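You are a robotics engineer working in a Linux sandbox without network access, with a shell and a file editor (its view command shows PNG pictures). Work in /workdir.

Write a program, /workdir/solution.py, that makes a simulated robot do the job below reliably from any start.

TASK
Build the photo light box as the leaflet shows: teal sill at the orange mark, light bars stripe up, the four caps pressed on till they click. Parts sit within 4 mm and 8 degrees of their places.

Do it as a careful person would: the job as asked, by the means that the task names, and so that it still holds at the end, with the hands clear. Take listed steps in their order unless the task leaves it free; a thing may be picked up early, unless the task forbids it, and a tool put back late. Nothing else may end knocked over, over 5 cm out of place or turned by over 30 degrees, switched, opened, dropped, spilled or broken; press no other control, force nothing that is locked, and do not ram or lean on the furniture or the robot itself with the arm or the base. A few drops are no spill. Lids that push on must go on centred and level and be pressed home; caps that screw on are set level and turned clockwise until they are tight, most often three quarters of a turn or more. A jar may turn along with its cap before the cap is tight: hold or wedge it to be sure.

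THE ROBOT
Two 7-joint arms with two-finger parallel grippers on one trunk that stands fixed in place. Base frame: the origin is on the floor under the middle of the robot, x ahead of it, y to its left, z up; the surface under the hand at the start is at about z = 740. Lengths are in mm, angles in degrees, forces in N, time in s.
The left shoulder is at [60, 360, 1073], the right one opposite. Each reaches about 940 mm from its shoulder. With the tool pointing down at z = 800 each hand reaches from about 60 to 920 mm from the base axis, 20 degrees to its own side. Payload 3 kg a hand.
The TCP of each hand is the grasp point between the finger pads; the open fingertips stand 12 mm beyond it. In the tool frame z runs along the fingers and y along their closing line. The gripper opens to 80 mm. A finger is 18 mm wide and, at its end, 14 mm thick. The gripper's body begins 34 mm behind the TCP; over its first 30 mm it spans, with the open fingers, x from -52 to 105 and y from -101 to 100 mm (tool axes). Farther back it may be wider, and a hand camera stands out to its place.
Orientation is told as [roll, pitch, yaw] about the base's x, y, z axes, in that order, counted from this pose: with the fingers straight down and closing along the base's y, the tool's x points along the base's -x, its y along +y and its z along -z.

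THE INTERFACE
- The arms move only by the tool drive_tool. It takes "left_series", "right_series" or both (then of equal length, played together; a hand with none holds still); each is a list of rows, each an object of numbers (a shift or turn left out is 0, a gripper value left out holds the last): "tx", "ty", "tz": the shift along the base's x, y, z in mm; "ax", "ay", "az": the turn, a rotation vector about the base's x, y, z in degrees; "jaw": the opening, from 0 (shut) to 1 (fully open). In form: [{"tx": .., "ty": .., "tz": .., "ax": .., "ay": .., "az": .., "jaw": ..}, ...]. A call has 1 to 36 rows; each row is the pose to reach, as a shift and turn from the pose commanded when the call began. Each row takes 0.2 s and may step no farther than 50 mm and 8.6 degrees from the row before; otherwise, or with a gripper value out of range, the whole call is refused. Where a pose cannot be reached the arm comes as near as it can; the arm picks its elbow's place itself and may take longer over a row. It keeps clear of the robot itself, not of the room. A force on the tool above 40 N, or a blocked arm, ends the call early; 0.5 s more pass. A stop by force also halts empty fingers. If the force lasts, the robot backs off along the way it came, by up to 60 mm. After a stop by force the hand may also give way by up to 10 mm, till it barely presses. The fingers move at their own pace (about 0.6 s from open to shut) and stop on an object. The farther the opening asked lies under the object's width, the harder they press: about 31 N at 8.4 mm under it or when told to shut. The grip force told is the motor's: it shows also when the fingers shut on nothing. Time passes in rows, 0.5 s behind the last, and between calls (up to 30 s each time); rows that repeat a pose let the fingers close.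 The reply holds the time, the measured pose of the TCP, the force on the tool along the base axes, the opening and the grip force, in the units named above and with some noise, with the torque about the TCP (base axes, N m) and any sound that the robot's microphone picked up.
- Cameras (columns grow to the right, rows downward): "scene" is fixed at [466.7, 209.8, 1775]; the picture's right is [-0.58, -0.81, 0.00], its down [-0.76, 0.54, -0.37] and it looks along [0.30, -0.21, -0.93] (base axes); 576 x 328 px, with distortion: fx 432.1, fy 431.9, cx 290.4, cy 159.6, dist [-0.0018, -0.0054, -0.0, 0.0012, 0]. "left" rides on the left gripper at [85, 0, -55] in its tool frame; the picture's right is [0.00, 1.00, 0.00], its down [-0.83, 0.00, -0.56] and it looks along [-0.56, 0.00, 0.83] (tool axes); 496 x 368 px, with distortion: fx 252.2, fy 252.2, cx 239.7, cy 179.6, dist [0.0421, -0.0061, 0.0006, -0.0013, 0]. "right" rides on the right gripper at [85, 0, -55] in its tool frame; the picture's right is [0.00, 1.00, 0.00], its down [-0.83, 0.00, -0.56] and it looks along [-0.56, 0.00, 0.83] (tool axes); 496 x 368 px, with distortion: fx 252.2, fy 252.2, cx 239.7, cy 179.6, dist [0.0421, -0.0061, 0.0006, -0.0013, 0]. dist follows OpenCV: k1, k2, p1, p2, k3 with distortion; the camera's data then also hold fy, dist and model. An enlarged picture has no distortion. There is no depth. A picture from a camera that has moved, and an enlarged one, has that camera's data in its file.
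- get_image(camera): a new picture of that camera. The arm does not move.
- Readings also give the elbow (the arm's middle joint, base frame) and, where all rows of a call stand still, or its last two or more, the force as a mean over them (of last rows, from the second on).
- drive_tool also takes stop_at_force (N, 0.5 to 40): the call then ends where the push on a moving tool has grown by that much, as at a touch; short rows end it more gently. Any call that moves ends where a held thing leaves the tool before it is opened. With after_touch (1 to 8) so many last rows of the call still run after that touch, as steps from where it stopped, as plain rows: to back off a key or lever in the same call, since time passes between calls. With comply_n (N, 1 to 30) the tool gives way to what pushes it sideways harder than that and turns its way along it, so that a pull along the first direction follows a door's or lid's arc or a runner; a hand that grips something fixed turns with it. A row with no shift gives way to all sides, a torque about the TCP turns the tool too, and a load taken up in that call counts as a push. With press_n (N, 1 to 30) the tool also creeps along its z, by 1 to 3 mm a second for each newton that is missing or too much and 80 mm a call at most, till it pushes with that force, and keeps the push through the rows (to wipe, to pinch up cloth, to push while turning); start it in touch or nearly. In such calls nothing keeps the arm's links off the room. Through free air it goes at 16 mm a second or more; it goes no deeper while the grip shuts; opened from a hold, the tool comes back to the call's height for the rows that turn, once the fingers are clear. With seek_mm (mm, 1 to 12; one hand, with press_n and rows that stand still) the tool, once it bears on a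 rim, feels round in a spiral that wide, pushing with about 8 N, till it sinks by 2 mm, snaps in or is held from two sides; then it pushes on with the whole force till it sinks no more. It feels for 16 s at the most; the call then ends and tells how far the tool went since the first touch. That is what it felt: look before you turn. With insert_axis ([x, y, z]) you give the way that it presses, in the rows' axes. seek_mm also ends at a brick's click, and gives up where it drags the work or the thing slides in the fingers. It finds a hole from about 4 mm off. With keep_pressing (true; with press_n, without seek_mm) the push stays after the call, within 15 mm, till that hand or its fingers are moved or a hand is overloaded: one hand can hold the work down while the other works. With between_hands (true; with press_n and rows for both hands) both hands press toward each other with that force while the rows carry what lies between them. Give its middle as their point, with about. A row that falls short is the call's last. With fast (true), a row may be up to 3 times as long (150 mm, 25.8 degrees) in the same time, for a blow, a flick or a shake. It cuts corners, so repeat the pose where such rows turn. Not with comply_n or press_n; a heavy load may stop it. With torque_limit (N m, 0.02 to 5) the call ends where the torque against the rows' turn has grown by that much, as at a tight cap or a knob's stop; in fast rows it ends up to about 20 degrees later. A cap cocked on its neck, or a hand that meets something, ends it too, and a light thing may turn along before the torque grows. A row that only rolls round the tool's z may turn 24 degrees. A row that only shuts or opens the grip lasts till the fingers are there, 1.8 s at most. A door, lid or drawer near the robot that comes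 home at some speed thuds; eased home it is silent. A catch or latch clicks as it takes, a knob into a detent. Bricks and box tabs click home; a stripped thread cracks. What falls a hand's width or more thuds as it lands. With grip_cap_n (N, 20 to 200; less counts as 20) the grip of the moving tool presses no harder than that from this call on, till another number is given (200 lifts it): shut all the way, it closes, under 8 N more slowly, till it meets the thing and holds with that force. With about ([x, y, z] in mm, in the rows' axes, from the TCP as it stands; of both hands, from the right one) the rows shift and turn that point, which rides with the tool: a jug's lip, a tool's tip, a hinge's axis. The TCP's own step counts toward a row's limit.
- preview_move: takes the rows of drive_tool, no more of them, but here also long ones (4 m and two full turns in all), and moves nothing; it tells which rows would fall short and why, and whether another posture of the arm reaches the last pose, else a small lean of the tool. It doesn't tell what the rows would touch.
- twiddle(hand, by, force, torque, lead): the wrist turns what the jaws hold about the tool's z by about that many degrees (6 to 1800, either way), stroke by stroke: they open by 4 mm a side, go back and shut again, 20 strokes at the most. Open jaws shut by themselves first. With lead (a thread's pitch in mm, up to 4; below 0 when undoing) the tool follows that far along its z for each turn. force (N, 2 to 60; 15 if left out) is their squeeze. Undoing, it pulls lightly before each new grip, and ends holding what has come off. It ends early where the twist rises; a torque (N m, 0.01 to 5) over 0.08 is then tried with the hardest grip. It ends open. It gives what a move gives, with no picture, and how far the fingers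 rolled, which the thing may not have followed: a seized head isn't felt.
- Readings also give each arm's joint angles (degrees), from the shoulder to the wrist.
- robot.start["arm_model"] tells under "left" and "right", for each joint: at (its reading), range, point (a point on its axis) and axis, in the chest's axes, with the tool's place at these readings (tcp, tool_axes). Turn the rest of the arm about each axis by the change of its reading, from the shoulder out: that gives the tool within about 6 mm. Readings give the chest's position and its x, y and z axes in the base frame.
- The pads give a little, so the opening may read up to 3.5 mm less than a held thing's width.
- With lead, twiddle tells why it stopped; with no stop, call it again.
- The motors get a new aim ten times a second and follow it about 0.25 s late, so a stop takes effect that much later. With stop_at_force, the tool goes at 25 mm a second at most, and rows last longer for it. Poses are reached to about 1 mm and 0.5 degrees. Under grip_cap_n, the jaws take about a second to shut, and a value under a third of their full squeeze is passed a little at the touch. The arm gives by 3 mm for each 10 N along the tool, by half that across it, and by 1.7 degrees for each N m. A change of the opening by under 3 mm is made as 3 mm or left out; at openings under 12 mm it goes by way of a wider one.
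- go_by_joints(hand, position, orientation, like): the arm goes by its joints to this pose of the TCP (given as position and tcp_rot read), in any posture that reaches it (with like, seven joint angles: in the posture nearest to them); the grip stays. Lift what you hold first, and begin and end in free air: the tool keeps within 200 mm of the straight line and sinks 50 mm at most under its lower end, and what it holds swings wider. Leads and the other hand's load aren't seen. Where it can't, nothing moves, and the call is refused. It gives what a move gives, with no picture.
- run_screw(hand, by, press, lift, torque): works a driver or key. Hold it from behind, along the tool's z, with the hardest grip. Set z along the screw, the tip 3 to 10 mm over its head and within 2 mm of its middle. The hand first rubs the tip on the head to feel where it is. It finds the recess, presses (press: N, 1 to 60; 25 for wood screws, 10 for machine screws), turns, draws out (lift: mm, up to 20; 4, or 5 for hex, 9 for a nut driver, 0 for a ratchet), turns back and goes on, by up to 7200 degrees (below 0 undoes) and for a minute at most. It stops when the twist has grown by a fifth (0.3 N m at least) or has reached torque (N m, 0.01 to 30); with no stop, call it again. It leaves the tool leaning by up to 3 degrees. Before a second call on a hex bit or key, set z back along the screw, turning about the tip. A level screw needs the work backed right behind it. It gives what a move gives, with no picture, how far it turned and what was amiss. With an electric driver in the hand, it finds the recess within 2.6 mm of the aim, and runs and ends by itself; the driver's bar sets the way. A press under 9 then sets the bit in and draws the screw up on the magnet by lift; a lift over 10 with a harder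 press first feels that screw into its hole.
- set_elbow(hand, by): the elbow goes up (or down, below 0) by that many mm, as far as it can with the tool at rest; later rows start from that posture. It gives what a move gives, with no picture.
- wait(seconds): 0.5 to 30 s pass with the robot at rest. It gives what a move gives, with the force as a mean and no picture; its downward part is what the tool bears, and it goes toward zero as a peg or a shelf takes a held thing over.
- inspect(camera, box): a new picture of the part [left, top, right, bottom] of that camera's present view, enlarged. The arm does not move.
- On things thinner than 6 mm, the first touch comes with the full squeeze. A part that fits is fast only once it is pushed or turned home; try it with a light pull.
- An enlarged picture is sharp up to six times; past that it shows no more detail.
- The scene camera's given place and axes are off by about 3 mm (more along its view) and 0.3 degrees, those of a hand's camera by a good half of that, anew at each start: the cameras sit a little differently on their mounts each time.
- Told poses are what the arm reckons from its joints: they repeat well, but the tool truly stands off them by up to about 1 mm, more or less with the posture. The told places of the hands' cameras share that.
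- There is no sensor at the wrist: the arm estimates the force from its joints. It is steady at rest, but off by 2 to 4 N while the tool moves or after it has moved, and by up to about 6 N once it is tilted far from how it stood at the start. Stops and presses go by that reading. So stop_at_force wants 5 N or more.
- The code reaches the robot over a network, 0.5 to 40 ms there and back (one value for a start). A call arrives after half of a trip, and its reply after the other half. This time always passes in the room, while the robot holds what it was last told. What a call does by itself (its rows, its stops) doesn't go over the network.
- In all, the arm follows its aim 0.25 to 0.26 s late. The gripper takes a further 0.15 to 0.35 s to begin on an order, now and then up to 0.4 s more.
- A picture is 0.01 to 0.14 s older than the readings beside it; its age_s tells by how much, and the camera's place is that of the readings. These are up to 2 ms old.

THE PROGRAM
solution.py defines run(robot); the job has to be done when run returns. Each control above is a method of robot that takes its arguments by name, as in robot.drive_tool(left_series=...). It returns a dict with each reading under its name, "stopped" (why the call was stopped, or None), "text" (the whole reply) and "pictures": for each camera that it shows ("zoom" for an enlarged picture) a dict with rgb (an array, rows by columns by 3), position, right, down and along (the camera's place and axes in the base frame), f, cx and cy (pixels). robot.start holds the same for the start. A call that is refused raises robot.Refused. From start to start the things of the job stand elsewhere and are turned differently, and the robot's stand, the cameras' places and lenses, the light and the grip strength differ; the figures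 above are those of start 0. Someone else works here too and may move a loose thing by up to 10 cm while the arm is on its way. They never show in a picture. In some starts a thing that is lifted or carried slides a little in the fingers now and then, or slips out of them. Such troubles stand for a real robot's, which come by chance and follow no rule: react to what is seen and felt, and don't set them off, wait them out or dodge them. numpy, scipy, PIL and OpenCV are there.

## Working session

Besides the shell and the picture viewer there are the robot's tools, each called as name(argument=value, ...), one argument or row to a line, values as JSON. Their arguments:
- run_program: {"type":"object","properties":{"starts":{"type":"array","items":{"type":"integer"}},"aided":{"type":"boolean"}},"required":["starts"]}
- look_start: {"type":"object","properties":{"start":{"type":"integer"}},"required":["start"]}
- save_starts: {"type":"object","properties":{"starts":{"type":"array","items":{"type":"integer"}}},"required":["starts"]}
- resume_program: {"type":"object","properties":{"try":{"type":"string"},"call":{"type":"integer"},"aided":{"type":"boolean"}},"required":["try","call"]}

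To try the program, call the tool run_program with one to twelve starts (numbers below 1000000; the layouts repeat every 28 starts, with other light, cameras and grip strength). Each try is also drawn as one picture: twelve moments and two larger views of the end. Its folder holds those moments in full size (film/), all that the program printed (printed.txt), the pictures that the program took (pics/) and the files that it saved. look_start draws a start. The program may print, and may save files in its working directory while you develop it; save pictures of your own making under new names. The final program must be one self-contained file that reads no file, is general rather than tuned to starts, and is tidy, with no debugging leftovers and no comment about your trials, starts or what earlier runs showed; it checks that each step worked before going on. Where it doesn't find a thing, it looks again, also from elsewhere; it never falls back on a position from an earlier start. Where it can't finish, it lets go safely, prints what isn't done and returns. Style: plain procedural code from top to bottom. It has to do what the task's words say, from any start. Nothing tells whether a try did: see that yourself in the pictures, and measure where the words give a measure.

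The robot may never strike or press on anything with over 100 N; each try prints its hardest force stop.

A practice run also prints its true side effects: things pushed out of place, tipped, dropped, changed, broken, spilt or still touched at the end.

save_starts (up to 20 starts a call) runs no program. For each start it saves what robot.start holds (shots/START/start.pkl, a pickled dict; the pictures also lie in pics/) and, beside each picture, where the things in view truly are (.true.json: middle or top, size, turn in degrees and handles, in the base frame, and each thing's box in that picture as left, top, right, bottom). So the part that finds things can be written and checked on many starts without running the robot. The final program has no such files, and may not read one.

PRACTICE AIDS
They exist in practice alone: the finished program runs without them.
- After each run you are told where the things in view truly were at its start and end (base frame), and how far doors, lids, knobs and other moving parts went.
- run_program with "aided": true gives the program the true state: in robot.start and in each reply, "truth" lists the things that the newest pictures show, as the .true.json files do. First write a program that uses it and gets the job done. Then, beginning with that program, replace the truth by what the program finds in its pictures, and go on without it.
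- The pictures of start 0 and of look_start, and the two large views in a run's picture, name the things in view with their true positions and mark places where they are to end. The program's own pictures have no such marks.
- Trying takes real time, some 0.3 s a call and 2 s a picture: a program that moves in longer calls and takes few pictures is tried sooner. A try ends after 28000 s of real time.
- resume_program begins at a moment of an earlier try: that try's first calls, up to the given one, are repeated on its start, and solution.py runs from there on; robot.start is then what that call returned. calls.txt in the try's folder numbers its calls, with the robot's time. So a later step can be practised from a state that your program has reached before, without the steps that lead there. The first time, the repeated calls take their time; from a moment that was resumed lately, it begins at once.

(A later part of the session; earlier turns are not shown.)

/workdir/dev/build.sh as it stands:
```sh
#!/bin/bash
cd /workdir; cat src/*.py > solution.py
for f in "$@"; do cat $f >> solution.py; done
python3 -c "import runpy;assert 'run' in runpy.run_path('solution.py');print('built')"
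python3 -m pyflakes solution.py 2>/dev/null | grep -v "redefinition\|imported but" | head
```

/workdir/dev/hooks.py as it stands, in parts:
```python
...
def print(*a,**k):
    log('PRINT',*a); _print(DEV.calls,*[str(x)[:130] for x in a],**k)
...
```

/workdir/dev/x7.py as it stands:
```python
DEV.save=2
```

run_program(
  starts=[20,21,22,23,24,25,26,27],
)

```text
start 20: the program ran to its end; ended at 912 s after 771 calls; force stops 0; side effects: none; picture: runs/062_start20/film.png
truly, at the start (base frame, mm): light box base middle [666.0, -46.0, 762.0], turned 6.0 degrees; show plinth middle [699.0, 139.0, 759.0], turned -90.0 degrees; grooved post middle [849.0, 127.0, 827.0], turned -90.0 degrees; grooved post middle [855.0, -198.0, 827.0], turned -90.0 degrees; grooved post middle [779.0, 127.0, 827.0], turned -90.0 degrees; grooved post middle [785.0, -198.0, 827.0], turned -90.0 degrees; backdrop panel middle [852.0, 294.0, 800.0], turned -90.0 degrees; diffuser panel middle [797.0, 294.0, 800.0], turned -90.0 degrees; diffuser panel middle [742.0, 294.0, 800.0], turned -90.0 degrees; front sill middle [690.0, 294.0, 762.0], turned -90.0 degrees; side rail middle [642.0, 274.0, 760.0], turned -90.0 degrees; light bar middle [647.0, -310.0, 761.0], turned -90.0 degrees; side rail middle [590.0, 274.0, 760.0], turned -90.0 degrees; light bar middle [595.0, -310.0, 761.0], turned -90.0 degrees; diffuser roof middle [818.0, -402.0, 758.0], turned -85.0 degrees; corner cap middle [702.0, -210.0, 755.0], turned -90.0 degrees
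truly, at the end (base frame, mm): light box base middle [657.0, -18.0, 762.0], turned 6.0 degrees; show plinth middle [657.0, -18.0, 783.0], turned -74.0 degrees; grooved post middle [574.0, 49.0, 826.0], turned -84.0 degrees; grooved post middle [590.0, -101.0, 826.0], turned -84.0 degrees; grooved post middle [724.0, 65.0, 825.0], turned -84.0 degrees; grooved post middle [739.0, -85.0, 825.0], turned -84.0 degrees; backdrop panel middle [650.0, 56.0, 824.0], turned 6.0 degrees; diffuser panel middle [582.0, -26.0, 824.0], turned -84.0 degrees; diffuser panel middle [732.0, -10.0, 824.0], turned -84.0 degrees; front sill middle [666.0, -93.0, 786.0], turned -174.0 degrees; side rail middle [582.0, -26.0, 882.0], turned -84.0 degrees; light bar middle [649.0, 57.0, 891.0], turned -174.0 degrees; side rail middle [732.0, -10.0, 882.0], turned -84.0 degrees; light bar middle [665.0, -92.0, 891.0], turned -174.0 degrees; diffuser roof middle [658.0, -18.0, 894.0], turned 6.0 degrees; corner cap middle [574.0, 49.0, 903.0], turned -50.0 degrees
The light box is built.

start 21: the program ran to its end; ended at 1036 s after 877 calls; force stops 0; side effects: none; picture: runs/062_start21/film.png
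truly, at the start (base frame, mm): light box base middle [720.0, -133.0, 762.0], turned 1.0 degrees; show plinth middle [724.0, 30.0, 759.0], turned -126.0 degrees; grooved post middle [855.0, 34.0, 827.0], turned -87.0 degrees; grooved post middle [855.0, -298.0, 827.0], turned -90.0 degrees; grooved post middle [785.0, 30.0, 827.0], turned -87.0 degrees; grooved post middle [785.0, -298.0, 827.0], turned -90.0 degrees; backdrop panel middle [848.0, 201.0, 800.0], turned -87.0 degrees; diffuser panel middle [793.0, 198.0, 800.0], turned -87.0 degrees; diffuser panel middle [738.0, 195.0, 800.0], turned -87.0 degrees; front sill middle [686.0, 192.0, 762.0], turned -87.0 degrees; side rail middle [639.0, 168.0, 760.0], turned -87.0 degrees; light bar middle [647.0, -410.0, 761.0], turned -90.0 degrees; side rail middle [587.0, 165.0, 760.0], turned -87.0 degrees; light bar middle [595.0, -410.0, 761.0], turned -90.0 degrees; diffuser roof middle [812.0, -455.0, 761.0], turned -90.0 degrees; corner cap middle [702.0, -310.0, 755.0], turned -90.0 degrees
truly, at the end (base frame, mm): light box base middle [646.0, -121.0, 762.0], turned 1.0 degrees; grooved post middle [570.0, -47.0, 825.0], turned -89.0 degrees; grooved post middle [721.0, -45.0, 825.0], turned -89.0 degrees; grooved post middle [572.0, -197.0, 825.0], turned -179.0 degrees; grooved post middle [722.0, -195.0, 825.0], turned -89.0 degrees; backdrop panel middle [646.0, -47.0, 824.0], turned 1.0 degrees; diffuser panel middle [722.0, -121.0, 824.0], turned -89.0 degrees; diffuser panel middle [572.0, -122.0, 824.0], turned -89.0 degrees; front sill middle [647.0, -196.0, 786.0], turned -179.0 degrees; side rail middle [572.0, -122.0, 882.0], turned -89.0 degrees; light bar middle [646.0, -46.0, 891.0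], turned 1.0 degrees; side rail middle [722.0, -120.0, 882.0], turned -89.0 degrees; light bar middle [647.0, -196.0, 891.0], turned 1.0 degrees; diffuser roof middle [647.0, -121.0, 894.0], turned 1.0 degrees; corner cap middle [570.0, -47.0, 903.0], turned 171.0 degrees; corner cap middle [722.0, -195.0, 903.0], turned 48.0 degrees
Trying again: the post did not go in.
Trying again: the sill did not go in.
Trying again: the roof is not where it was.
The light box is built.

start 22: the program ran to its end; ended at 1238 s after 960 calls; force stops 0; side effects: none; picture: runs/062_start22/film.png
truly, at the start (base frame, mm): light box base middle [727.0, 15.0, 762.0], turned -91.0 degrees; show plinth middle [692.0, 218.0, 759.0], turned -95.0 degrees; grooved post middle [840.0, 193.0, 827.0], turned -95.0 degrees; grooved post middle [853.0, -153.0, 827.0], turned -87.0 degrees; grooved post middle [771.0, 199.0, 827.0], turned -95.0 degrees; grooved post middle [783.0, -156.0, 827.0], turned -87.0 degrees; backdrop panel middle [857.0, 360.0, 800.0], turned -95.0 degrees; diffuser panel middle [802.0, 364.0, 800.0], turned -95.0 degrees; diffuser panel middle [747.0, 369.0, 800.0], turned -95.0 degrees; front sill middle [695.0, 374.0, 762.0], turned -95.0 degrees; side rail middle [646.0, 357.0, 760.0], turned -95.0 degrees; light bar middle [651.0, -275.0, 761.0], turned -87.0 degrees; side rail middle [594.0, 361.0, 760.0], turned -95.0 degrees; light bar middle [599.0, -278.0, 761.0], turned -87.0 degrees; diffuser roof middle [818.0, -312.0, 761.0], turned -87.0 degrees; corner cap middle [700.0, -173.0, 755.0], turned -87.0 degrees
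truly, at the end (base frame, mm): light box base middle [654.0, 3.0, 762.0], turned -86.0 degrees; show plinth middle [655.0, 3.0, 783.0], turned -128.0 degrees; grooved post middle [585.0, -77.0, 826.0], turned -86.0 degrees; grooved post middle [574.0, 73.0, 825.0], turned -86.0 degrees; grooved post middle [735.0, -66.0, 826.0], turned -86.0 degrees; backdrop panel middle [730.0, 9.0, 824.0], turned 94.0 degrees; diffuser panel middle [649.0, 78.0, 824.0], turned -176.0 degrees; diffuser panel middle [661.0, -71.0, 824.0], turned -176.0 degrees; front sill middle [580.0, -2.0, 786.0], turned 95.0 degrees; side rail middle [648.0, 79.0, 882.0], turned -176.0 degrees; light bar middle [579.0, -2.0, 891.0], turned -86.0 degrees; side rail middle [660.0, -71.0, 882.0], turned -176.0 degrees; light bar middle [729.0, 9.0, 891.0], turned -86.0 degrees; diffuser roof middle [655.0, 4.0, 894.0], turned -85.0 degrees; corner cap middle [574.0, 73.0, 903.0], turned 86.0 degrees; corner cap middle [735.0, -66.0, 903.0], turned -137.0 degrees
Trying again: the cap slipped out of the fingers.
The light box is built.

start 23: the program ran to its end; ended at 955 s after 794 calls; force stops 0; side effects: none; picture: runs/062_start23/film.png
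truly, at the start (base frame, mm): light box base middle [747.0, -143.0, 762.0], turned 82.0 degrees; show plinth middle [678.0, 55.0, 759.0], turned -56.0 degrees; grooved post middle [849.0, 30.0, 827.0], turned -98.0 degrees; grooved post middle [855.0, -298.0, 827.0], turned -90.0 degrees; grooved post middle [779.0, 40.0, 827.0], turned -98.0 degrees; grooved post middle [785.0, -298.0, 827.0], turned -90.0 degrees; backdrop panel middle [874.0, 195.0, 800.0], turned -98.0 degrees; diffuser panel middle [820.0, 203.0, 800.0], turned -98.0 degrees; diffuser panel middle [765.0, 210.0, 800.0], turned -98.0 degrees; front sill middle [714.0, 218.0, 762.0], turned -98.0 degrees; side rail middle [663.0, 204.0, 760.0], turned -98.0 degrees; light bar middle [647.0, -410.0, 761.0], turned -90.0 degrees; side rail middle [612.0, 211.0, 760.0], turned -98.0 degrees; light bar middle [595.0, -410.0, 761.0], turned -90.0 degrees; diffuser roof middle [812.0, -455.0, 761.0], turned -90.0 degrees; corner cap middle [702.0, -336.0, 755.0], turned -39.0 degrees
truly, at the end (base frame, mm): light box base middle [643.0, -87.0, 762.0], turned 76.0 degrees; show plinth middle [643.0, -86.0, 783.0], turned -66.0 degrees; grooved post middle [552.0, -141.0, 826.0], turned -104.0 degrees; grooved post middle [589.0, 5.0, 826.0], turned -104.0 degrees; grooved post middle [734.0, -32.0, 825.0], turned -14.0 degrees; backdrop panel middle [571.0, -68.0, 824.0], turned -104.0 degrees; diffuser panel middle [625.0, -159.0, 824.0], turned -14.0 degrees; diffuser panel middle [662.0, -14.0, 824.0], turned -14.0 degrees; front sill middle [716.0, -105.0, 786.0], turned 76.0 degrees; side rail middle [625.0, -159.0, 882.0], turned -14.0 degrees; light bar middle [570.0, -68.0, 891.0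], turned 76.0 degrees; side rail middle [661.0, -14.0, 882.0], turned -14.0 degrees; light bar middle [716.0, -105.0, 891.0], turned 76.0 degrees; diffuser roof middle [643.0, -87.0, 894.0], turned -104.0 degrees; corner cap middle [552.0, -141.0, 903.0], turned -7.0 degrees; corner cap middle [589.0, 5.0, 903.0], turned 1.0 degrees
The light box is built.

start 24: the program ran to its end; ended at 902 s after 760 calls; force stops 0; side effects: none; picture: runs/062_start24/film.png
truly, at the start (base frame, mm): light box base middle [682.0, -36.0, 762.0], turned -91.0 degrees; show plinth middle [620.0, 155.0, 759.0], turned -58.0 degrees; grooved post middle [855.0, 129.0, 827.0], turned -95.0 degrees; grooved post middle [836.0, -200.0, 827.0], turned -87.0 degrees; grooved post middle [785.0, 134.0, 827.0], turned -95.0 degrees; grooved post middle [766.0, -204.0, 827.0], turned -87.0 degrees; backdrop panel middle [870.0, 295.0, 800.0], turned -95.0 degrees; diffuser panel middle [815.0, 299.0, 800.0], turned -95.0 degrees; diffuser panel middle [761.0, 304.0, 800.0], turned -95.0 degrees; front sill middle [709.0, 308.0, 762.0], turned -95.0 degrees; side rail middle [659.0, 291.0, 760.0], turned -95.0 degrees; light bar middle [634.0, -323.0, 761.0], turned -87.0 degrees; side rail middle [607.0, 295.0, 760.0], turned -95.0 degrees; light bar middle [582.0, -325.0, 761.0], turned -87.0 degrees; diffuser roof middle [801.0, -359.0, 761.0], turned -87.0 degrees; corner cap middle [684.0, -220.0, 755.0], turned -87.0 degrees
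truly, at the end (base frame, mm): light box base middle [643.0, -13.0, 762.0], turned -95.0 degrees; show plinth middle [643.0, -13.0, 783.0], turned -80.0 degrees; grooved post middle [562.0, -81.0, 826.0], turned -95.0 degrees; grooved post middle [575.0, 68.0, 825.0], turned -95.0 degrees; grooved post middle [724.0, 55.0, 825.0], turned -95.0 degrees; grooved post middle [711.0, -94.0, 826.0], turned -95.0 degrees; backdrop panel middle [718.0, -20.0, 824.0], turned -95.0 degrees; diffuser panel middle [637.0, -88.0, 824.0], turned -5.0 degrees; diffuser panel middle [650.0, 61.0, 824.0], turned -5.0 degrees; front sill middle [568.0, -6.0, 786.0], turned -95.0 degrees; side rail middle [636.0, -88.0, 882.0], turned -5.0 degrees; light bar middle [568.0, -7.0, 891.0], turned -95.0 degrees; side rail middle [649.0, 61.0, 882.0], turned -5.0 degrees; light bar middle [717.0, -20.0, 891.0], turned -95.0 degrees; diffuser roof middle [643.0, -13.0, 894.0], turned -95.0 degrees; corner cap middle [575.0, 68.0, 903.0], turned 52.0 degrees
The light box is built.

start 25: the program ran to its end; ended at 926 s after 778 calls; force stops 0; side effects: none; picture: runs/062_start25/film.png
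truly, at the start (base frame, mm): light box base middle [715.0, -50.0, 762.0], turned 5.0 degrees; show plinth middle [692.0, 159.0, 759.0], turned 46.0 degrees; grooved post middle [840.0, 140.0, 827.0], turned -98.0 degrees; grooved post middle [855.0, -198.0, 827.0], turned -90.0 degrees; grooved post middle [771.0, 149.0, 827.0], turned -98.0 degrees; grooved post middle [785.0, -198.0, 827.0], turned -90.0 degrees; backdrop panel middle [866.0, 305.0, 800.0], turned -98.0 degrees; diffuser panel middle [811.0, 312.0, 800.0], turned -98.0 degrees; diffuser panel middle [757.0, 320.0, 800.0], turned -98.0 degrees; front sill middle [705.0, 327.0, 762.0], turned -98.0 degrees; side rail middle [655.0, 313.0, 760.0], turned -98.0 degrees; light bar middle [647.0, -310.0, 761.0], turned -90.0 degrees; side rail middle [603.0, 320.0, 760.0], turned -98.0 degrees; light bar middle [595.0, -310.0, 761.0], turned -90.0 degrees; diffuser roof middle [812.0, -355.0, 761.0], turned -90.0 degrees; corner cap middle [696.0, -196.0, 755.0], turned 81.0 degrees
truly, at the end (base frame, mm): light box base middle [645.0, -12.0, 762.0], turned 2.0 degrees; show plinth middle [645.0, -12.0, 783.0], turned 10.0 degrees; grooved post middle [573.0, -90.0, 826.0], turned -88.0 degrees; grooved post middle [567.0, 60.0, 826.0], turned -88.0 degrees; grooved post middle [716.0, 66.0, 825.0], turned -87.0 degrees; grooved post middle [723.0, -84.0, 825.0], turned -87.0 degrees; backdrop panel middle [642.0, 64.0, 824.0], turned -178.0 degrees; diffuser panel middle [570.0, -15.0, 824.0], turned 92.0 degrees; diffuser panel middle [720.0, -9.0, 824.0], turned 92.0 degrees; front sill middle [648.0, -87.0, 786.0], turned -178.0 degrees; side rail middle [570.0, -15.0, 882.0], turned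 92.0 degrees; light bar middle [642.0, 64.0, 891.0], turned -178.0 degrees; side rail middle [720.0, -9.0, 882.0], turned 92.0 degrees; light bar middle [648.0, -87.0, 891.0], turned -178.0 degrees; diffuser roof middle [645.0, -12.0, 894.0], turned 3.0 degrees; corner cap middle [566.0, 60.0, 903.0], turned 77.0 degrees
The light box is built.

start 26: the program ran to its end; ended at 913 s after 770 calls; force stops 0; side effects: none; picture: runs/062_start26/film.png
truly, at the start (base frame, mm): light box base middle [719.0, -140.0, 762.0], turned 173.0 degrees; show plinth middle [634.0, 33.0, 759.0], turned 118.0 degrees; grooved post middle [874.0, 34.0, 827.0], turned -90.0 degrees; grooved post middle [862.0, -307.0, 827.0], turned -93.0 degrees; grooved post middle [804.0, 34.0, 827.0], turned -90.0 degrees; grooved post middle [792.0, -303.0, 827.0], turned -93.0 degrees; backdrop panel middle [875.0, 202.0, 800.0], turned -90.0 degrees; diffuser panel middle [820.0, 201.0, 800.0], turned -90.0 degrees; diffuser panel middle [765.0, 201.0, 800.0], turned -90.0 degrees; front sill middle [713.0, 200.0, 762.0], turned -90.0 degrees; side rail middle [665.0, 179.0, 760.0], turned -90.0 degrees; light bar middle [648.0, -407.0, 761.0], turned -93.0 degrees; side rail middle [613.0, 179.0, 760.0], turned -90.0 degrees; light bar middle [596.0, -404.0, 761.0], turned -93.0 degrees; diffuser roof middle [814.0, -513.0, 761.0], turned 67.0 degrees; corner cap middle [704.0, -332.0, 755.0], turned -56.0 degrees
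truly, at the end (base frame, mm): light box base middle [665.0, -121.0, 762.0], turned 169.0 degrees; show plinth middle [665.0, -121.0, 783.0], turned 79.0 degrees; grooved post middle [578.0, -181.0, 826.0], turned -101.0 degrees; grooved post middle [725.0, -209.0, 825.0], turned -101.0 degrees; grooved post middle [606.0, -34.0, 826.0], turned -101.0 degrees; grooved post middle [753.0, -62.0, 825.0], turned -11.0 degrees; backdrop panel middle [652.0, -195.0, 824.0], turned -10.0 degrees; diffuser panel middle [739.0, -135.0, 824.0], turned -101.0 degrees; diffuser panel middle [592.0, -108.0, 824.0], turned -101.0 degrees; front sill middle [679.0, -48.0, 786.0], turned -11.0 degrees; side rail middle [592.0, -108.0, 882.0], turned -101.0 degrees; light bar middle [652.0, -195.0, 891.0], turned -11.0 degrees; side rail middle [739.0, -135.0, 882.0], turned -101.0 degrees; light bar middle [679.0, -48.0, 891.0], turned -11.0 degrees; diffuser roof middle [666.0, -121.0, 894.0], turned 169.0 degrees; corner cap middle [606.0, -34.0, 903.0], turned -19.0 degrees
The light box is built.

start 27: the program ran to its end; ended at 1066 s after 893 calls; force stops 0; side effects: none; picture: runs/062_start27/film.png
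truly, at the start (base frame, mm): light box base middle [750.0, -33.0, 762.0], turned -95.0 degrees; show plinth middle [697.0, 174.0, 759.0], turned -100.0 degrees; grooved post middle [843.0, 135.0, 827.0], turned -100.0 degrees; grooved post middle [855.0, -198.0, 827.0], turned -90.0 degrees; grooved post middle [774.0, 148.0, 827.0], turned -100.0 degrees; grooved post middle [785.0, -198.0, 827.0], turned -90.0 degrees; backdrop panel middle [875.0, 299.0, 800.0], turned -100.0 degrees; diffuser panel middle [821.0, 309.0, 800.0], turned -100.0 degrees; diffuser panel middle [767.0, 319.0, 800.0], turned -100.0 degrees; front sill middle [715.0, 328.0, 762.0], turned -100.0 degrees; side rail middle [664.0, 316.0, 760.0], turned -100.0 degrees; light bar middle [647.0, -310.0, 761.0], turned -90.0 degrees; side rail middle [613.0, 326.0, 760.0], turned -100.0 degrees; light bar middle [595.0, -310.0, 761.0], turned -90.0 degrees; diffuser roof middle [812.0, -355.0, 761.0], turned -90.0 degrees; corner cap middle [662.0, -197.0, 755.0], turned -2.0 degrees
truly, at the end (base frame, mm): light box base middle [649.0, -4.0, 762.0], turned -98.0 degrees; show plinth middle [649.0, -4.0, 783.0], turned -146.0 degrees; grooved post middle [564.0, -67.0, 826.0], turned -98.0 degrees; grooved post middle [586.0, 81.0, 825.0], turned -8.0 degrees; grooved post middle [734.0, 59.0, 825.0], turned -98.0 degrees; grooved post middle [712.0, -89.0, 826.0], turned -98.0 degrees; backdrop panel middle [724.0, -14.0, 824.0], turned 82.0 degrees; diffuser panel middle [638.0, -78.0, 824.0], turned 172.0 degrees; diffuser panel middle [660.0, 71.0, 824.0], turned 172.0 degrees; front sill middle [574.0, 7.0, 786.0], turned 82.0 degrees; side rail middle [638.0, -78.0, 882.0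], turned 171.0 degrees; light bar middle [574.0, 7.0, 891.0], turned -98.0 degrees; side rail middle [660.0, 70.0, 882.0], turned 171.0 degrees; light bar middle [723.0, -15.0, 891.0], turned -99.0 degrees; diffuser roof middle [649.0, -3.0, 894.0], turned -99.0 degrees; corner cap middle [564.0, -67.0, 903.0], turned 4.0 degrees
Trying again: the plinth is not where it was.
Trying again: the post did not go in.
Trying again: the roof slipped out of the fingers.
The light box is built.
```

```bash
cd /workdir; ls runs/062_start20/film runs/062_start20; ls runs/062_start20/pics | tail -4; python3 -c "
import cv2,glob
for f in sorted(glob.glob('runs/062_start20/film/*')): 
    im=cv2.imread(f); print(f, None if im is None else im.shape)"; for s in 20 21 22 23 24 25 26 27; do grep -c "" runs/062_start$s/calls.txt; done; grep -i "snap\|click" runs/062_start20/calls.txt | head
```

```text
runs/062_start20:
calls.txt
film
film.png
pics
printed.txt
solution.py

runs/062_start20/film:
00_0s.png
01_38s.png
02_66s.png
03_108s.png
04_160s.png
05_221s.png
06_276s.png
07_385s.png
08_535s.png
09_703s.png
10_782s.png
11_912s.png
814_zoom.json
814_zoom.png
820_zoom.json
820_zoom.png
runs/062_start20/film/00_0s.png (400, 640, 3)
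runs/062_start20/film/01_38s.png (400, 640, 3)
runs/062_start20/film/02_66s.png (400, 640, 3)
runs/062_start20/film/03_108s.png (400, 640, 3)
runs/062_start20/film/04_160s.png (400, 640, 3)
runs/062_start20/film/05_221s.png (400, 640, 3)
runs/062_start20/film/06_276s.png (400, 640, 3)
runs/062_start20/film/07_385s.png (400, 640, 3)
runs/062_start20/film/08_535s.png (400, 640, 3)
runs/062_start20/film/09_703s.png (400, 640, 3)
runs/062_start20/film/10_782s.png (400, 640, 3)
runs/062_start20/film/11_912s.png (400, 640, 3)
771
877
960
794
760
778
770
893
```

View /workdir/runs/062_start22/film.png

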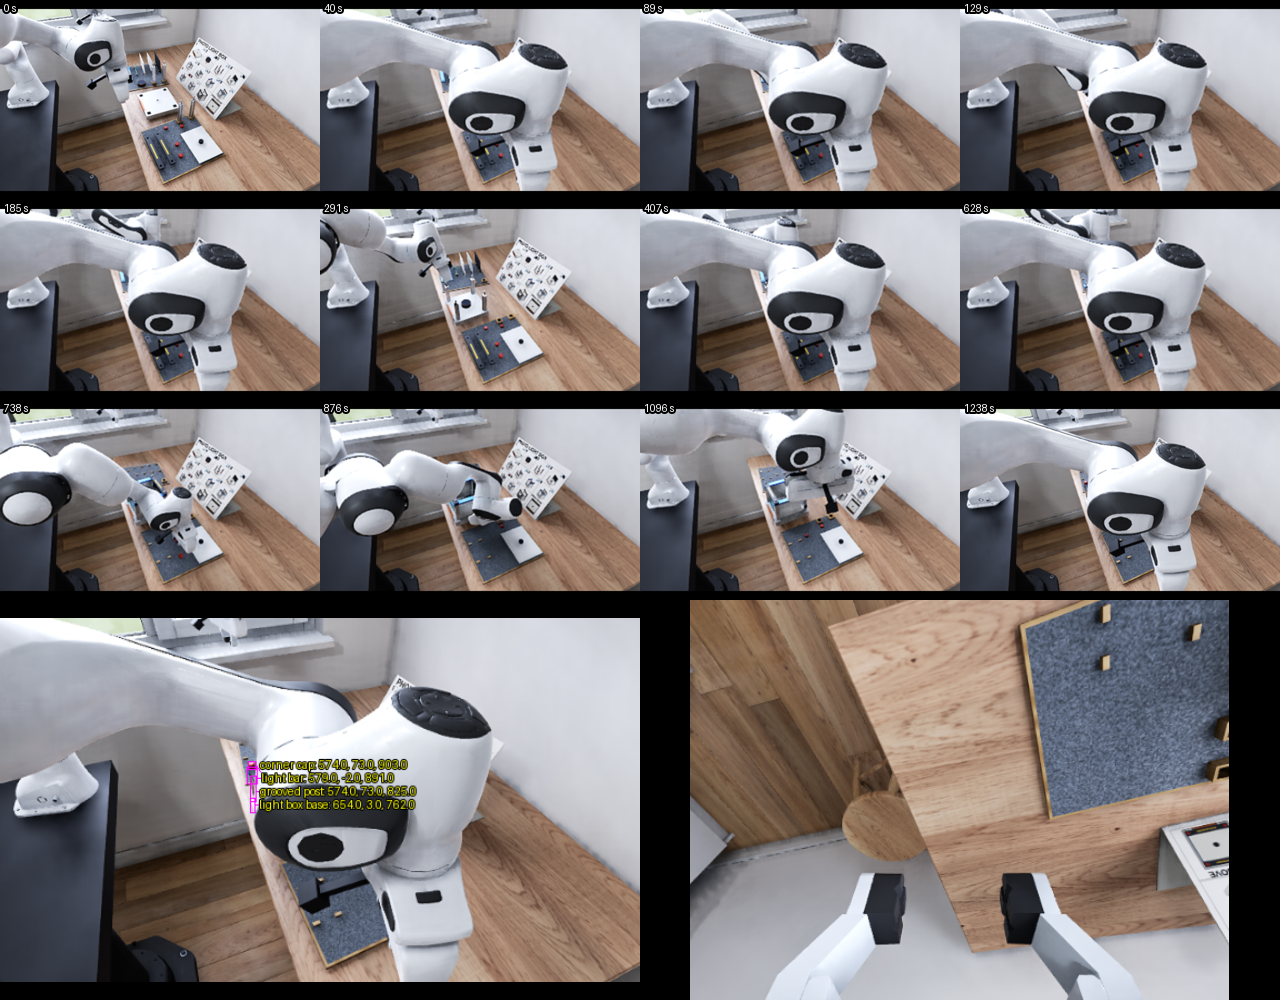

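```bash
cd /workdir && cat > dev/ends.py <<'EOF'
import sys,glob,cv2,numpy as np,os
ims=[]
for d in sorted(glob.glob(f'/workdir/runs/{sys.argv[1]}_*'),key=lambda d:int(d.split('start')[-1])):
    f=sorted(glob.glob(d+'/pics/*.png'),key=lambda f:int(os.path.basename(f).split('_')[0]))[-1]
    im=cv2.resize(cv2.imread(f),(496,368)); cv2.putText(im,d.split('_')[-1]+' '+os.path.basename(f),(4,16),0,0.55,(255,0,255),2); ims.append(im)
n=4; ims+=[ims[0]*0]*(-len(ims)%n)
cv2.imwrite('/tmp/e.png',np.vstack([np.hstack(ims[i:i+n]) for i in range(0,len(ims),n)]))
EOF
python3 dev/ends.py 062; tail -12 runs/062_start20/calls.txt | cut -c1-200; cat runs/062_start20/printed.txt | head
```

```text
760 897.1 s get_image
761 897.1 s inspect
762 899.1 s drive_tool
763 903.0 s drive_tool
764 904.8 s drive_tool
765 906.3 s drive_tool
766 907.4 s wait
767 907.4 s inspect
768 907.6 s preview_move
769 911.5 s drive_tool
770 911.5 s preview_move
771 912.5 s drive_tool
The light box is built.
```

View /tmp/e.png

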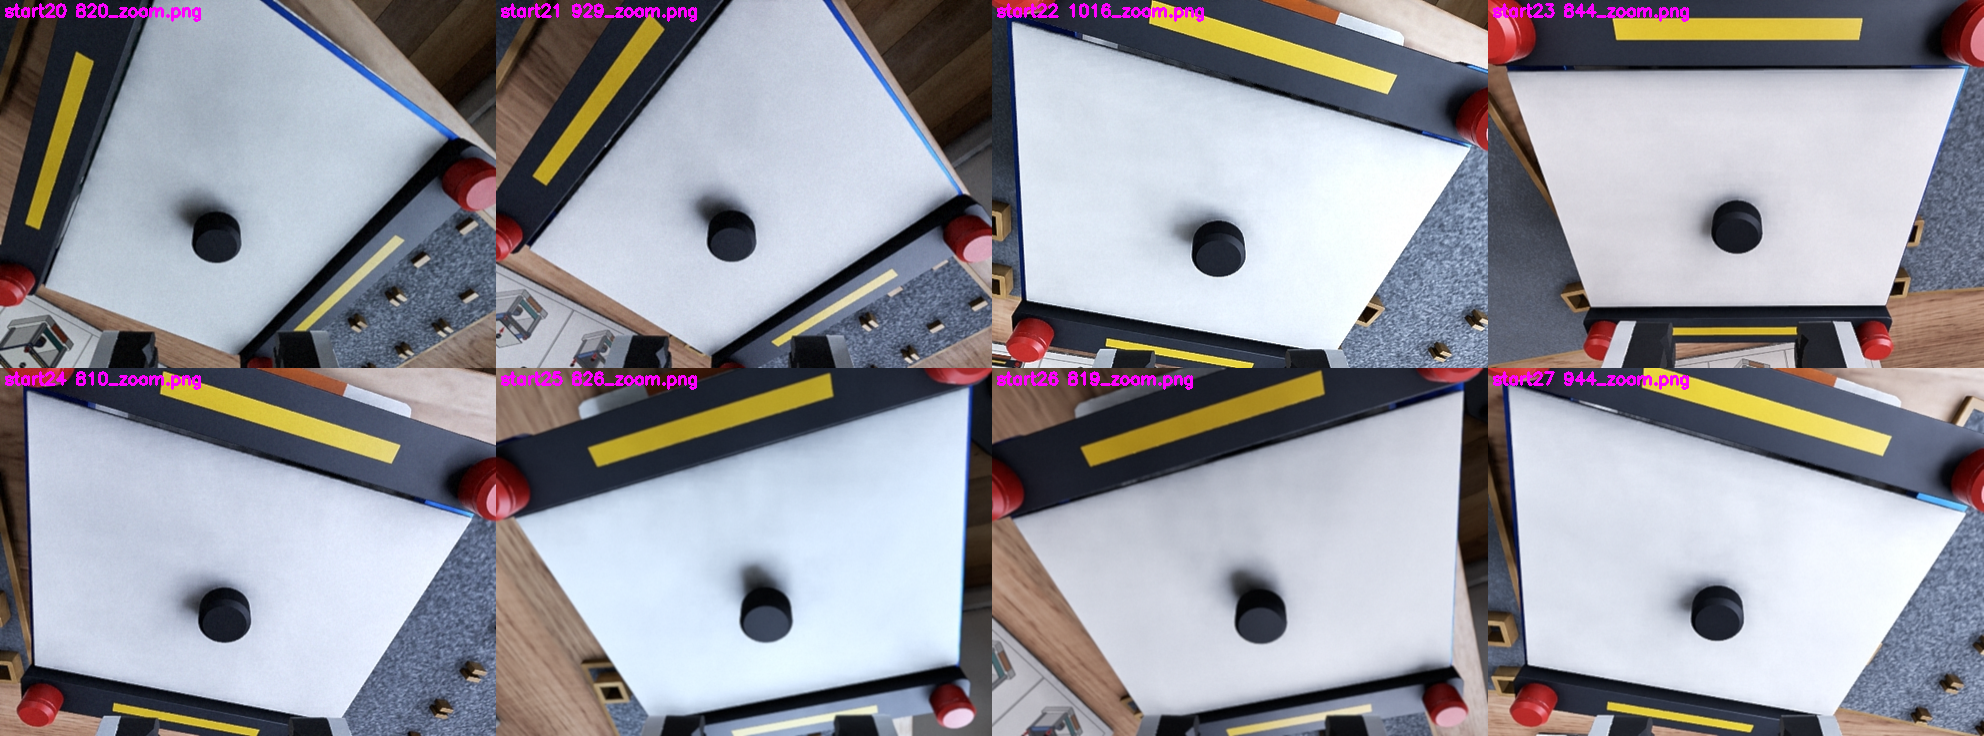

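run_program(
  starts=[1008,1011,1014,1017,1020,1023,1026,1027],
)

```text
start 1008: the program ran to its end; ended at 957 s after 819 calls; force stops 0; side effects: none; picture: runs/063_start1008/film.png
truly, at the start (base frame, mm): light box base middle [710.0, -37.0, 762.0], turned -98.0 degrees; show plinth middle [743.0, 143.0, 759.0], turned 163.0 degrees; grooved post middle [872.0, 124.0, 827.0], turned -92.0 degrees; grooved post middle [855.0, -198.0, 827.0], turned -90.0 degrees; grooved post middle [802.0, 126.0, 827.0], turned -92.0 degrees; grooved post middle [785.0, -198.0, 827.0], turned -90.0 degrees; backdrop panel middle [880.0, 291.0, 800.0], turned -92.0 degrees; diffuser panel middle [825.0, 293.0, 800.0], turned -92.0 degrees; diffuser panel middle [770.0, 295.0, 800.0], turned -92.0 degrees; front sill middle [718.0, 296.0, 762.0], turned -92.0 degrees; side rail middle [669.0, 277.0, 760.0], turned -92.0 degrees; light bar middle [647.0, -310.0, 761.0], turned -90.0 degrees; side rail middle [617.0, 279.0, 760.0], turned -92.0 degrees; light bar middle [595.0, -310.0, 761.0], turned -90.0 degrees; diffuser roof middle [812.0, -355.0, 761.0], turned -90.0 degrees; corner cap middle [772.0, -233.0, 755.0], turned -12.0 degrees
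truly, at the end (base frame, mm): light box base middle [665.0, -16.0, 762.0], turned -98.0 degrees; show plinth middle [665.0, -17.0, 783.0], turned -70.0 degrees; grooved post middle [581.0, -80.0, 826.0], turned -98.0 degrees; grooved post middle [601.0, 68.0, 825.0], turned -8.0 degrees; grooved post middle [750.0, 48.0, 826.0], turned -98.0 degrees; backdrop panel middle [740.0, -27.0, 824.0], turned -98.0 degrees; diffuser panel middle [655.0, -90.0, 824.0], turned -8.0 degrees; diffuser panel middle [676.0, 58.0, 824.0], turned -8.0 degrees; front sill middle [591.0, -6.0, 786.0], turned -98.0 degrees; side rail middle [655.0, -90.0, 882.0], turned -8.0 degrees; light bar middle [591.0, -5.0, 891.0], turned -98.0 degrees; side rail middle [675.0, 58.0, 882.0], turned -8.0 degrees; light bar middle [739.0, -27.0, 891.0], turned -98.0 degrees; diffuser roof middle [665.0, -15.0, 894.0], turned -98.0 degrees; corner cap middle [581.0, -80.0, 903.0], turned -52.0 degrees; corner cap middle [601.0, 68.0, 903.0], turned -156.0 degrees
Trying again: the roof is not where it was.
The light box is built.

start 1011: the program ran to its end; ended at 926 s after 760 calls; force stops 0; side effects: none; picture: runs/063_start1011/film.png
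truly, at the start (base frame, mm): light box base middle [700.0, -91.0, 762.0], turned -99.0 degrees; show plinth middle [722.0, 94.0, 759.0], turned -90.0 degrees; grooved post middle [872.0, 82.0, 827.0], turned -90.0 degrees; grooved post middle [832.0, -260.0, 827.0], turned -84.0 degrees; grooved post middle [802.0, 82.0, 827.0], turned -90.0 degrees; grooved post middle [762.0, -267.0, 827.0], turned -84.0 degrees; backdrop panel middle [874.0, 249.0, 800.0], turned -90.0 degrees; diffuser panel middle [819.0, 249.0, 800.0], turned -90.0 degrees; diffuser panel middle [764.0, 249.0, 800.0], turned -90.0 degrees; front sill middle [711.0, 249.0, 762.0], turned -90.0 degrees; side rail middle [663.0, 227.0, 760.0], turned -90.0 degrees; light bar middle [637.0, -393.0, 761.0], turned -84.0 degrees; side rail middle [611.0, 227.0, 760.0], turned -90.0 degrees; light bar middle [585.0, -399.0, 761.0], turned -84.0 degrees; diffuser roof middle [806.0, -421.0, 761.0], turned -84.0 degrees; corner cap middle [753.0, -303.0, 755.0], turned 2.0 degrees
truly, at the end (base frame, mm): light box base middle [635.0, -66.0, 762.0], turned -101.0 degrees; show plinth middle [635.0, -66.0, 783.0], turned -147.0 degrees; grooved post middle [548.0, -126.0, 826.0], turned -101.0 degrees; grooved post middle [695.0, -154.0, 826.0], turned -101.0 degrees; grooved post middle [576.0, 22.0, 825.0], turned -101.0 degrees; grooved post middle [723.0, -7.0, 825.0], turned -101.0 degrees; backdrop panel middle [709.0, -81.0, 824.0], turned -101.0 degrees; diffuser panel middle [621.0, -140.0, 824.0], turned -11.0 degrees; diffuser panel middle [650.0, 7.0, 824.0], turned -11.0 degrees; front sill middle [562.0, -52.0, 786.0], turned -101.0 degrees; side rail middle [621.0, -139.0,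 882.0], turned -11.0 degrees; light bar middle [561.0, -52.0, 891.0], turned 79.0 degrees; side rail middle [650.0, 7.0, 882.0], turned -11.0 degrees; light bar middle [708.0, -81.0, 891.0], turned 79.0 degrees; diffuser roof middle [635.0, -66.0, 894.0], turned -101.0 degrees; corner cap middle [548.0, -126.0, 903.0], turned -41.0 degrees
The light box is built.

start 1014: the program ran to its end; ended at 1077 s after 850 calls; force stops 0; side effects: none; picture: runs/063_start1014/film.png
truly, at the start (base frame, mm): light box base middle [745.0, -36.0, 762.0], turned 82.0 degrees; show plinth middle [746.0, 156.0, 759.0], turned -93.0 degrees; grooved post middle [895.0, 136.0, 827.0], turned -93.0 degrees; grooved post middle [905.0, -198.0, 827.0], turned -90.0 degrees; grooved post middle [825.0, 140.0, 827.0], turned -93.0 degrees; grooved post middle [835.0, -198.0, 827.0], turned -90.0 degrees; backdrop panel middle [906.0, 303.0, 800.0], turned -93.0 degrees; diffuser panel middle [852.0, 306.0, 800.0], turned -93.0 degrees; diffuser panel middle [797.0, 309.0, 800.0], turned -93.0 degrees; front sill middle [745.0, 312.0, 762.0], turned -93.0 degrees; side rail middle [695.0, 294.0, 760.0], turned -93.0 degrees; light bar middle [697.0, -310.0, 761.0], turned -90.0 degrees; side rail middle [643.0, 296.0, 760.0], turned -93.0 degrees; light bar middle [645.0, -310.0, 761.0], turned -90.0 degrees; diffuser roof middle [862.0, -355.0, 761.0], turned -90.0 degrees; corner cap middle [792.0, -197.0, 755.0], turned 179.0 degrees
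truly, at the end (base frame, mm): light box base middle [697.0, -2.0, 762.0], turned 80.0 degrees; show plinth middle [697.0, -3.0, 783.0], turned -118.0 degrees; grooved post middle [610.0, -63.0, 825.0], turned -100.0 degrees; grooved post middle [636.0, 84.0, 826.0], turned -10.0 degrees; grooved post middle [784.0, 59.0, 826.0], turned -100.0 degrees; backdrop panel middle [623.0, 10.0, 824.0], turned -100.0 degrees; diffuser panel middle [684.0, -76.0, 824.0], turned -10.0 degrees; diffuser panel middle [711.0, 71.0, 824.0], turned -10.0 degrees; front sill middle [770.0, -16.0, 786.0], turned 80.0 degrees; side rail middle [684.0, -76.0, 882.0], turned -9.0 degrees; light bar middle [623.0, 11.0, 891.0], turned -100.0 degrees; side rail middle [710.0, 72.0, 882.0], turned -10.0 degrees; light bar middle [771.0, -15.0, 891.0], turned -100.0 degrees; diffuser roof middle [862.0, -355.0, 761.0], turned -90.0 degrees; corner cap middle [743.0, -150.0, 749.0], turned -86.0 degrees; corner cap middle [758.0, -89.0, 903.0], turned -54.0 degrees
Trying again: the base is not where it was.
Trying again: the cap slipped out of the fingers.
Stopped, as no hand can get at the cap. Not yet in place: cap, roof.

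start 1017: the program ran to its end; ended at 1088 s after 856 calls; force stops 0; side effects: none; picture: runs/063_start1017/film.png
truly, at the start (base frame, mm): light box base middle [758.0, -90.0, 762.0], turned 88.0 degrees; show plinth middle [591.0, 70.0, 757.0], turned 59.0 degrees; grooved post middle [879.0, 73.0, 827.0], turned -88.0 degrees; grooved post middle [846.0, -251.0, 827.0], turned -91.0 degrees; grooved post middle [809.0, 70.0, 827.0], turned -88.0 degrees; grooved post middle [776.0, -249.0, 827.0], turned -91.0 degrees; backdrop panel middle [875.0, 240.0, 800.0], turned -88.0 degrees; diffuser panel middle [820.0, 238.0, 800.0], turned -88.0 degrees; diffuser panel middle [765.0, 235.0, 800.0], turned -88.0 degrees; front sill middle [713.0, 233.0, 762.0], turned -88.0 degrees; side rail middle [665.0, 211.0, 760.0], turned -88.0 degrees; light bar middle [635.0, -357.0, 761.0], turned -91.0 degrees; side rail middle [613.0, 209.0, 760.0], turned -88.0 degrees; light bar middle [583.0, -356.0, 761.0], turned -91.0 degrees; diffuser roof middle [794.0, -485.0, 757.0], turned -85.0 degrees; corner cap middle [709.0, -291.0, 755.0], turned -91.0 degrees
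truly, at the end (base frame, mm): light box base middle [638.0, -81.0, 762.0], turned 86.0 degrees; show plinth middle [638.0, -81.0, 783.0], turned 37.0 degrees; grooved post middle [569.0, -1.0, 826.0], turned -94.0 degrees; grooved post middle [718.0, -12.0, 825.0], turned -94.0 degrees; grooved post middle [558.0, -151.0, 825.0], turned -94.0 degrees; grooved post middle [708.0, -161.0, 825.0], turned -94.0 degrees; backdrop panel middle [564.0, -75.0, 824.0], turned -94.0 degrees; diffuser panel middle [644.0, -6.0, 824.0], turned -4.0 degrees; diffuser panel middle [633.0, -156.0, 824.0], turned -4.0 degrees; front sill middle [713.0, -86.0, 786.0], turned -94.0 degrees; side rail middle [643.0, -6.0, 882.0], turned -4.0 degrees; light bar middle [713.0, -87.0, 891.0], turned -94.0 degrees; side rail middle [632.0, -156.0, 882.0], turned -4.0 degrees; light bar middle [563.0, -75.0, 891.0], turned 86.0 degrees; diffuser roof middle [638.0, -80.0, 894.0], turned -95.0 degrees; corner cap middle [558.0, -151.0, 903.0], turned -84.0 degrees
Trying again: the bar slipped out of the fingers.
Trying again: the cap is not where it was.
The light box is built.

start 1020: the program ran to its end; ended at 1035 s after 884 calls; force stops 0; side effects: none; picture: runs/063_start1020/film.png
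truly, at the start (base frame, mm): light box base middle [749.0, 11.0, 762.0], turned -87.0 degrees; show plinth middle [650.0, 229.0, 759.0], turned 52.0 degrees; grooved post middle [840.0, 195.0, 827.0], turned -99.0 degrees; grooved post middle [842.0, -159.0, 827.0], turned -86.0 degrees; grooved post middle [771.0, 206.0, 827.0], turned -99.0 degrees; grooved post middle [772.0, -163.0, 827.0], turned -86.0 degrees; backdrop panel middle [867.0, 360.0, 800.0], turned -99.0 degrees; diffuser panel middle [813.0, 368.0, 800.0], turned -99.0 degrees; diffuser panel middle [759.0, 377.0, 800.0], turned -99.0 degrees; front sill middle [707.0, 385.0, 762.0], turned -99.0 degrees; side rail middle [657.0, 371.0, 760.0], turned -99.0 degrees; light bar middle [641.0, -284.0, 761.0], turned -86.0 degrees; side rail middle [605.0, 379.0, 760.0], turned -99.0 degrees; light bar middle [589.0, -287.0, 761.0], turned -86.0 degrees; diffuser roof middle [809.0, -318.0, 761.0], turned -86.0 degrees; corner cap middle [792.0, -200.0, 755.0], turned 19.0 degrees
truly, at the end (base frame, mm): light box base middle [652.0, 1.0, 762.0], turned -83.0 degrees; show plinth middle [652.0, 1.0, 783.0], turned 46.0 degrees; grooved post middle [587.0, -83.0, 825.0], turned -173.0 degrees; grooved post middle [568.0, 66.0, 825.0], turned -83.0 degrees; grooved post middle [735.0, -64.0, 825.0], turned -83.0 degrees; backdrop panel middle [726.0, 10.0, 824.0], turned 97.0 degrees; diffuser panel middle [643.0, 76.0, 824.0], turned -173.0 degrees; diffuser panel middle [662.0, -73.0, 824.0], turned -173.0 degrees; front sill middle [577.0, -7.0, 786.0], turned 97.0 degrees; side rail middle [642.0, 75.0, 882.0], turned -173.0 degrees; light bar middle [577.0, -8.0, 891.0], turned -83.0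 degrees; side rail middle [661.0, -73.0, 882.0], turned -173.0 degrees; light bar middle [726.0, 10.0, 891.0], turned -83.0 degrees; diffuser roof middle [652.0, 1.0, 894.0], turned -83.0 degrees; corner cap middle [568.0, 66.0, 903.0], turned 101.0 degrees; corner cap middle [717.0, 85.0, 903.0], turned -118.0 degrees
Trying again: the diffuser slipped out of the fingers.
Trying again: the roof is not where it was.
The light box is built.

start 1023: the program ran to its end; ended at 960 s after 792 calls; force stops 0; side effects: none; picture: runs/063_start1023/film.png
truly, at the start (base frame, mm): light box base middle [714.0, -84.0, 762.0], turned -83.0 degrees; show plinth middle [725.0, 87.0, 759.0], turned 84.0 degrees; grooved post middle [850.0, 76.0, 827.0], turned -95.0 degrees; grooved post middle [855.0, -248.0, 827.0], turned -90.0 degrees; grooved post middle [781.0, 82.0, 827.0], turned -95.0 degrees; grooved post middle [785.0, -248.0, 827.0], turned -90.0 degrees; backdrop panel middle [868.0, 242.0, 800.0], turned -95.0 degrees; diffuser panel middle [814.0, 247.0, 800.0], turned -95.0 degrees; diffuser panel middle [759.0, 252.0, 800.0], turned -95.0 degrees; front sill middle [707.0, 257.0, 762.0], turned -95.0 degrees; side rail middle [657.0, 241.0, 760.0], turned -95.0 degrees; light bar middle [647.0, -360.0, 761.0], turned -90.0 degrees; side rail middle [605.0, 246.0, 760.0], turned -95.0 degrees; light bar middle [595.0, -360.0, 761.0], turned -90.0 degrees; diffuser roof middle [812.0, -405.0, 761.0], turned -90.0 degrees; corner cap middle [729.0, -292.0, 755.0], turned -57.0 degrees
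truly, at the end (base frame, mm): light box base middle [651.0, -62.0, 762.0], turned -80.0 degrees; show plinth middle [651.0, -62.0, 783.0], turned -163.0 degrees; grooved post middle [564.0, -1.0, 825.0], turned -170.0 degrees; grooved post middle [590.0, -149.0, 825.0], turned -80.0 degrees; grooved post middle [738.0, -122.0, 825.0], turned -80.0 degrees; backdrop panel middle [725.0, -48.0, 824.0], turned -80.0 degrees; diffuser panel middle [665.0, -136.0, 824.0], turned 10.0 degrees; diffuser panel middle [639.0, 12.0, 824.0], turned 10.0 degrees; front sill middle [577.0, -75.0, 786.0], turned -80.0 degrees; side rail middle [638.0, 12.0, 882.0], turned 10.0 degrees; light bar middle [577.0, -75.0, 891.0], turned 100.0 degrees; side rail middle [664.0, -135.0, 882.0], turned 10.0 degrees; light bar middle [725.0, -48.0, 891.0], turned 100.0 degrees; diffuser roof middle [652.0, -62.0, 894.0], turned -80.0 degrees; corner cap middle [738.0, -122.0, 903.0], turned -36.0 degrees; corner cap middle [590.0, -149.0, 903.0], turned -34.0 degrees
The light box is built.

start 1026: the program ran to its end; ended at 896 s after 761 calls; force stops 0; side effects: none; picture: runs/063_start1026/film.png
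truly, at the start (base frame, mm): light box base middle [740.0, 8.0, 762.0], turned -87.0 degrees; show plinth middle [748.0, 177.0, 759.0], turned -90.0 degrees; grooved post middle [898.0, 165.0, 827.0], turned -90.0 degrees; grooved post middle [886.0, -158.0, 827.0], turned -85.0 degrees; grooved post middle [828.0, 165.0, 827.0], turned -90.0 degrees; grooved post middle [816.0, -164.0, 827.0], turned -85.0 degrees; backdrop panel middle [899.0, 332.0, 800.0], turned -90.0 degrees; diffuser panel middle [844.0, 332.0, 800.0], turned -90.0 degrees; diffuser panel middle [789.0, 332.0, 800.0], turned -90.0 degrees; front sill middle [737.0, 332.0, 762.0], turned -90.0 degrees; side rail middle [689.0, 310.0, 760.0], turned -90.0 degrees; light bar middle [688.0, -286.0, 761.0], turned -85.0 degrees; side rail middle [637.0, 310.0, 760.0], turned -90.0 degrees; light bar middle [636.0, -291.0, 761.0], turned -85.0 degrees; diffuser roof middle [858.0, -384.0, 758.0], turned 102.0 degrees; corner cap middle [775.0, -177.0, 755.0], turned -101.0 degrees
truly, at the end (base frame, mm): light box base middle [681.0, 21.0, 762.0], turned -85.0 degrees; show plinth middle [682.0, 21.0, 783.0], turned -48.0 degrees; grooved post middle [601.0, 90.0, 825.0], turned -85.0 degrees; grooved post middle [613.0, -60.0, 825.0], turned -85.0 degrees; grooved post middle [750.0, 102.0, 825.0], turned -86.0 degrees; backdrop panel middle [756.0, 26.0, 824.0], turned -86.0 degrees; diffuser panel middle [676.0, 95.0, 824.0], turned 5.0 degrees; diffuser panel middle [688.0, -54.0, 824.0], turned 5.0 degrees; front sill middle [606.0, 15.0, 786.0], turned -85.0 degrees; side rail middle [675.0, 96.0, 882.0], turned 5.0 degrees; light bar middle [607.0, 15.0, 891.0], turned -85.0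 degrees; side rail middle [687.0, -54.0, 882.0], turned 5.0 degrees; light bar middle [756.0, 27.0, 891.0], turned -86.0 degrees; diffuser roof middle [681.0, 21.0, 894.0], turned 95.0 degrees; corner cap middle [762.0, -48.0, 903.0], turned -65.0 degrees; corner cap middle [613.0, -60.0, 903.0], turned 5.0 degrees
The light box is built.

start 1027: the program ran to its end; ended at 987 s after 740 calls; force stops 0; side effects: none; picture: runs/063_start1027/film.png
truly, at the start (base frame, mm): light box base middle [707.0, -42.0, 762.0], turned -95.0 degrees; show plinth middle [714.0, 172.0, 759.0], turned 91.0 degrees; grooved post middle [855.0, 118.0, 827.0], turned -90.0 degrees; grooved post middle [857.0, -205.0, 827.0], turned -90.0 degrees; grooved post middle [785.0, 118.0, 827.0], turned -90.0 degrees; grooved post middle [787.0, -205.0, 827.0], turned -90.0 degrees; backdrop panel middle [857.0, 285.0, 800.0], turned -90.0 degrees; diffuser panel middle [802.0, 285.0, 800.0], turned -90.0 degrees; diffuser panel middle [747.0, 285.0, 800.0], turned -90.0 degrees; front sill middle [695.0, 285.0, 762.0], turned -90.0 degrees; side rail middle [647.0, 264.0, 760.0], turned -90.0 degrees; light bar middle [649.0, -317.0, 761.0], turned -90.0 degrees; side rail middle [595.0, 264.0, 760.0], turned -90.0 degrees; light bar middle [597.0, -317.0, 761.0], turned -90.0 degrees; diffuser roof middle [818.0, -433.0, 758.0], turned -75.0 degrees; corner cap middle [749.0, -234.0, 755.0], turned 60.0 degrees
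truly, at the end (base frame, mm): light box base middle [658.0, -27.0, 762.0], turned -98.0 degrees; show plinth middle [658.0, -28.0, 783.0], turned 139.0 degrees; grooved post middle [574.0, -92.0, 825.0], turned -98.0 degrees; grooved post middle [594.0, 57.0, 825.0], turned -8.0 degrees; grooved post middle [742.0, 37.0, 825.0], turned -98.0 degrees; grooved post middle [722.0, -112.0, 825.0], turned -98.0 degrees; backdrop panel middle [805.0, 257.0, 769.0], turned -90.0 degrees; diffuser panel middle [805.0, 283.0, 765.0], turned -90.0 degrees; diffuser panel middle [749.0, 285.0, 800.0], turned -90.0 degrees; front sill middle [699.0, 285.0, 762.0], turned -90.0 degrees; side rail middle [651.0, 264.0, 760.0], turned -90.0 degrees; light bar middle [649.0, -317.0, 761.0], turned -90.0 degrees; side rail middle [599.0, 264.0, 760.0], turned -90.0 degrees; light bar middle [597.0, -317.0, 761.0], turned -90.0 degrees; diffuser roof middle [818.0, -433.0, 758.0], turned -75.0 degrees; corner cap middle [749.0, -234.0, 755.0], turned 60.0 degrees
Trying again: the backdrop slipped out of the fingers.
Trying again: the backdrop is not where it was.
Trying again: the backdrop did not go in.
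Trying again: the backdrop did not go in.
Trying again: the backdrop did not go in.
Trying again: the backdrop did not go in.
Trying again: the backdrop did not go in.
Trying again: the backdrop did not go in.
Trying again: the backdrop did not go in.
Trying again: the backdrop did not go in.
Trying again: the backdrop did not go in.
Trying again: the backdrop did not go in.
Stopped, as the backdrop did not go in. Not yet in place: backdrop, diffuser, sill, rail, bar, cap, roof.
```

```bash
cd /workdir; for d in runs/054_*; do echo $d $(grep -c "TEXT.*\(snap\|click\)" $d/log.txt); done; grep -h "TEXT.*\(snap\|click\)" runs/054_start234/log.txt
```

```text
runs/054_start234 4
runs/054_start235 4
runs/054_start236 4
runs/054_start237 4
runs/054_start238 4
runs/054_start239 4
runs/054_start240 4
runs/054_start241 4
runs/054_start242 4
runs/054_start243 4
  TEXT 636 heard: snap
  TEXT 671 heard: snap
  TEXT 706 heard: snap
  TEXT 748 heard: snap
```

```bash
cd /workdir && dev/build.sh dev/hooks.py dev/x7.py
```

```text
built
```

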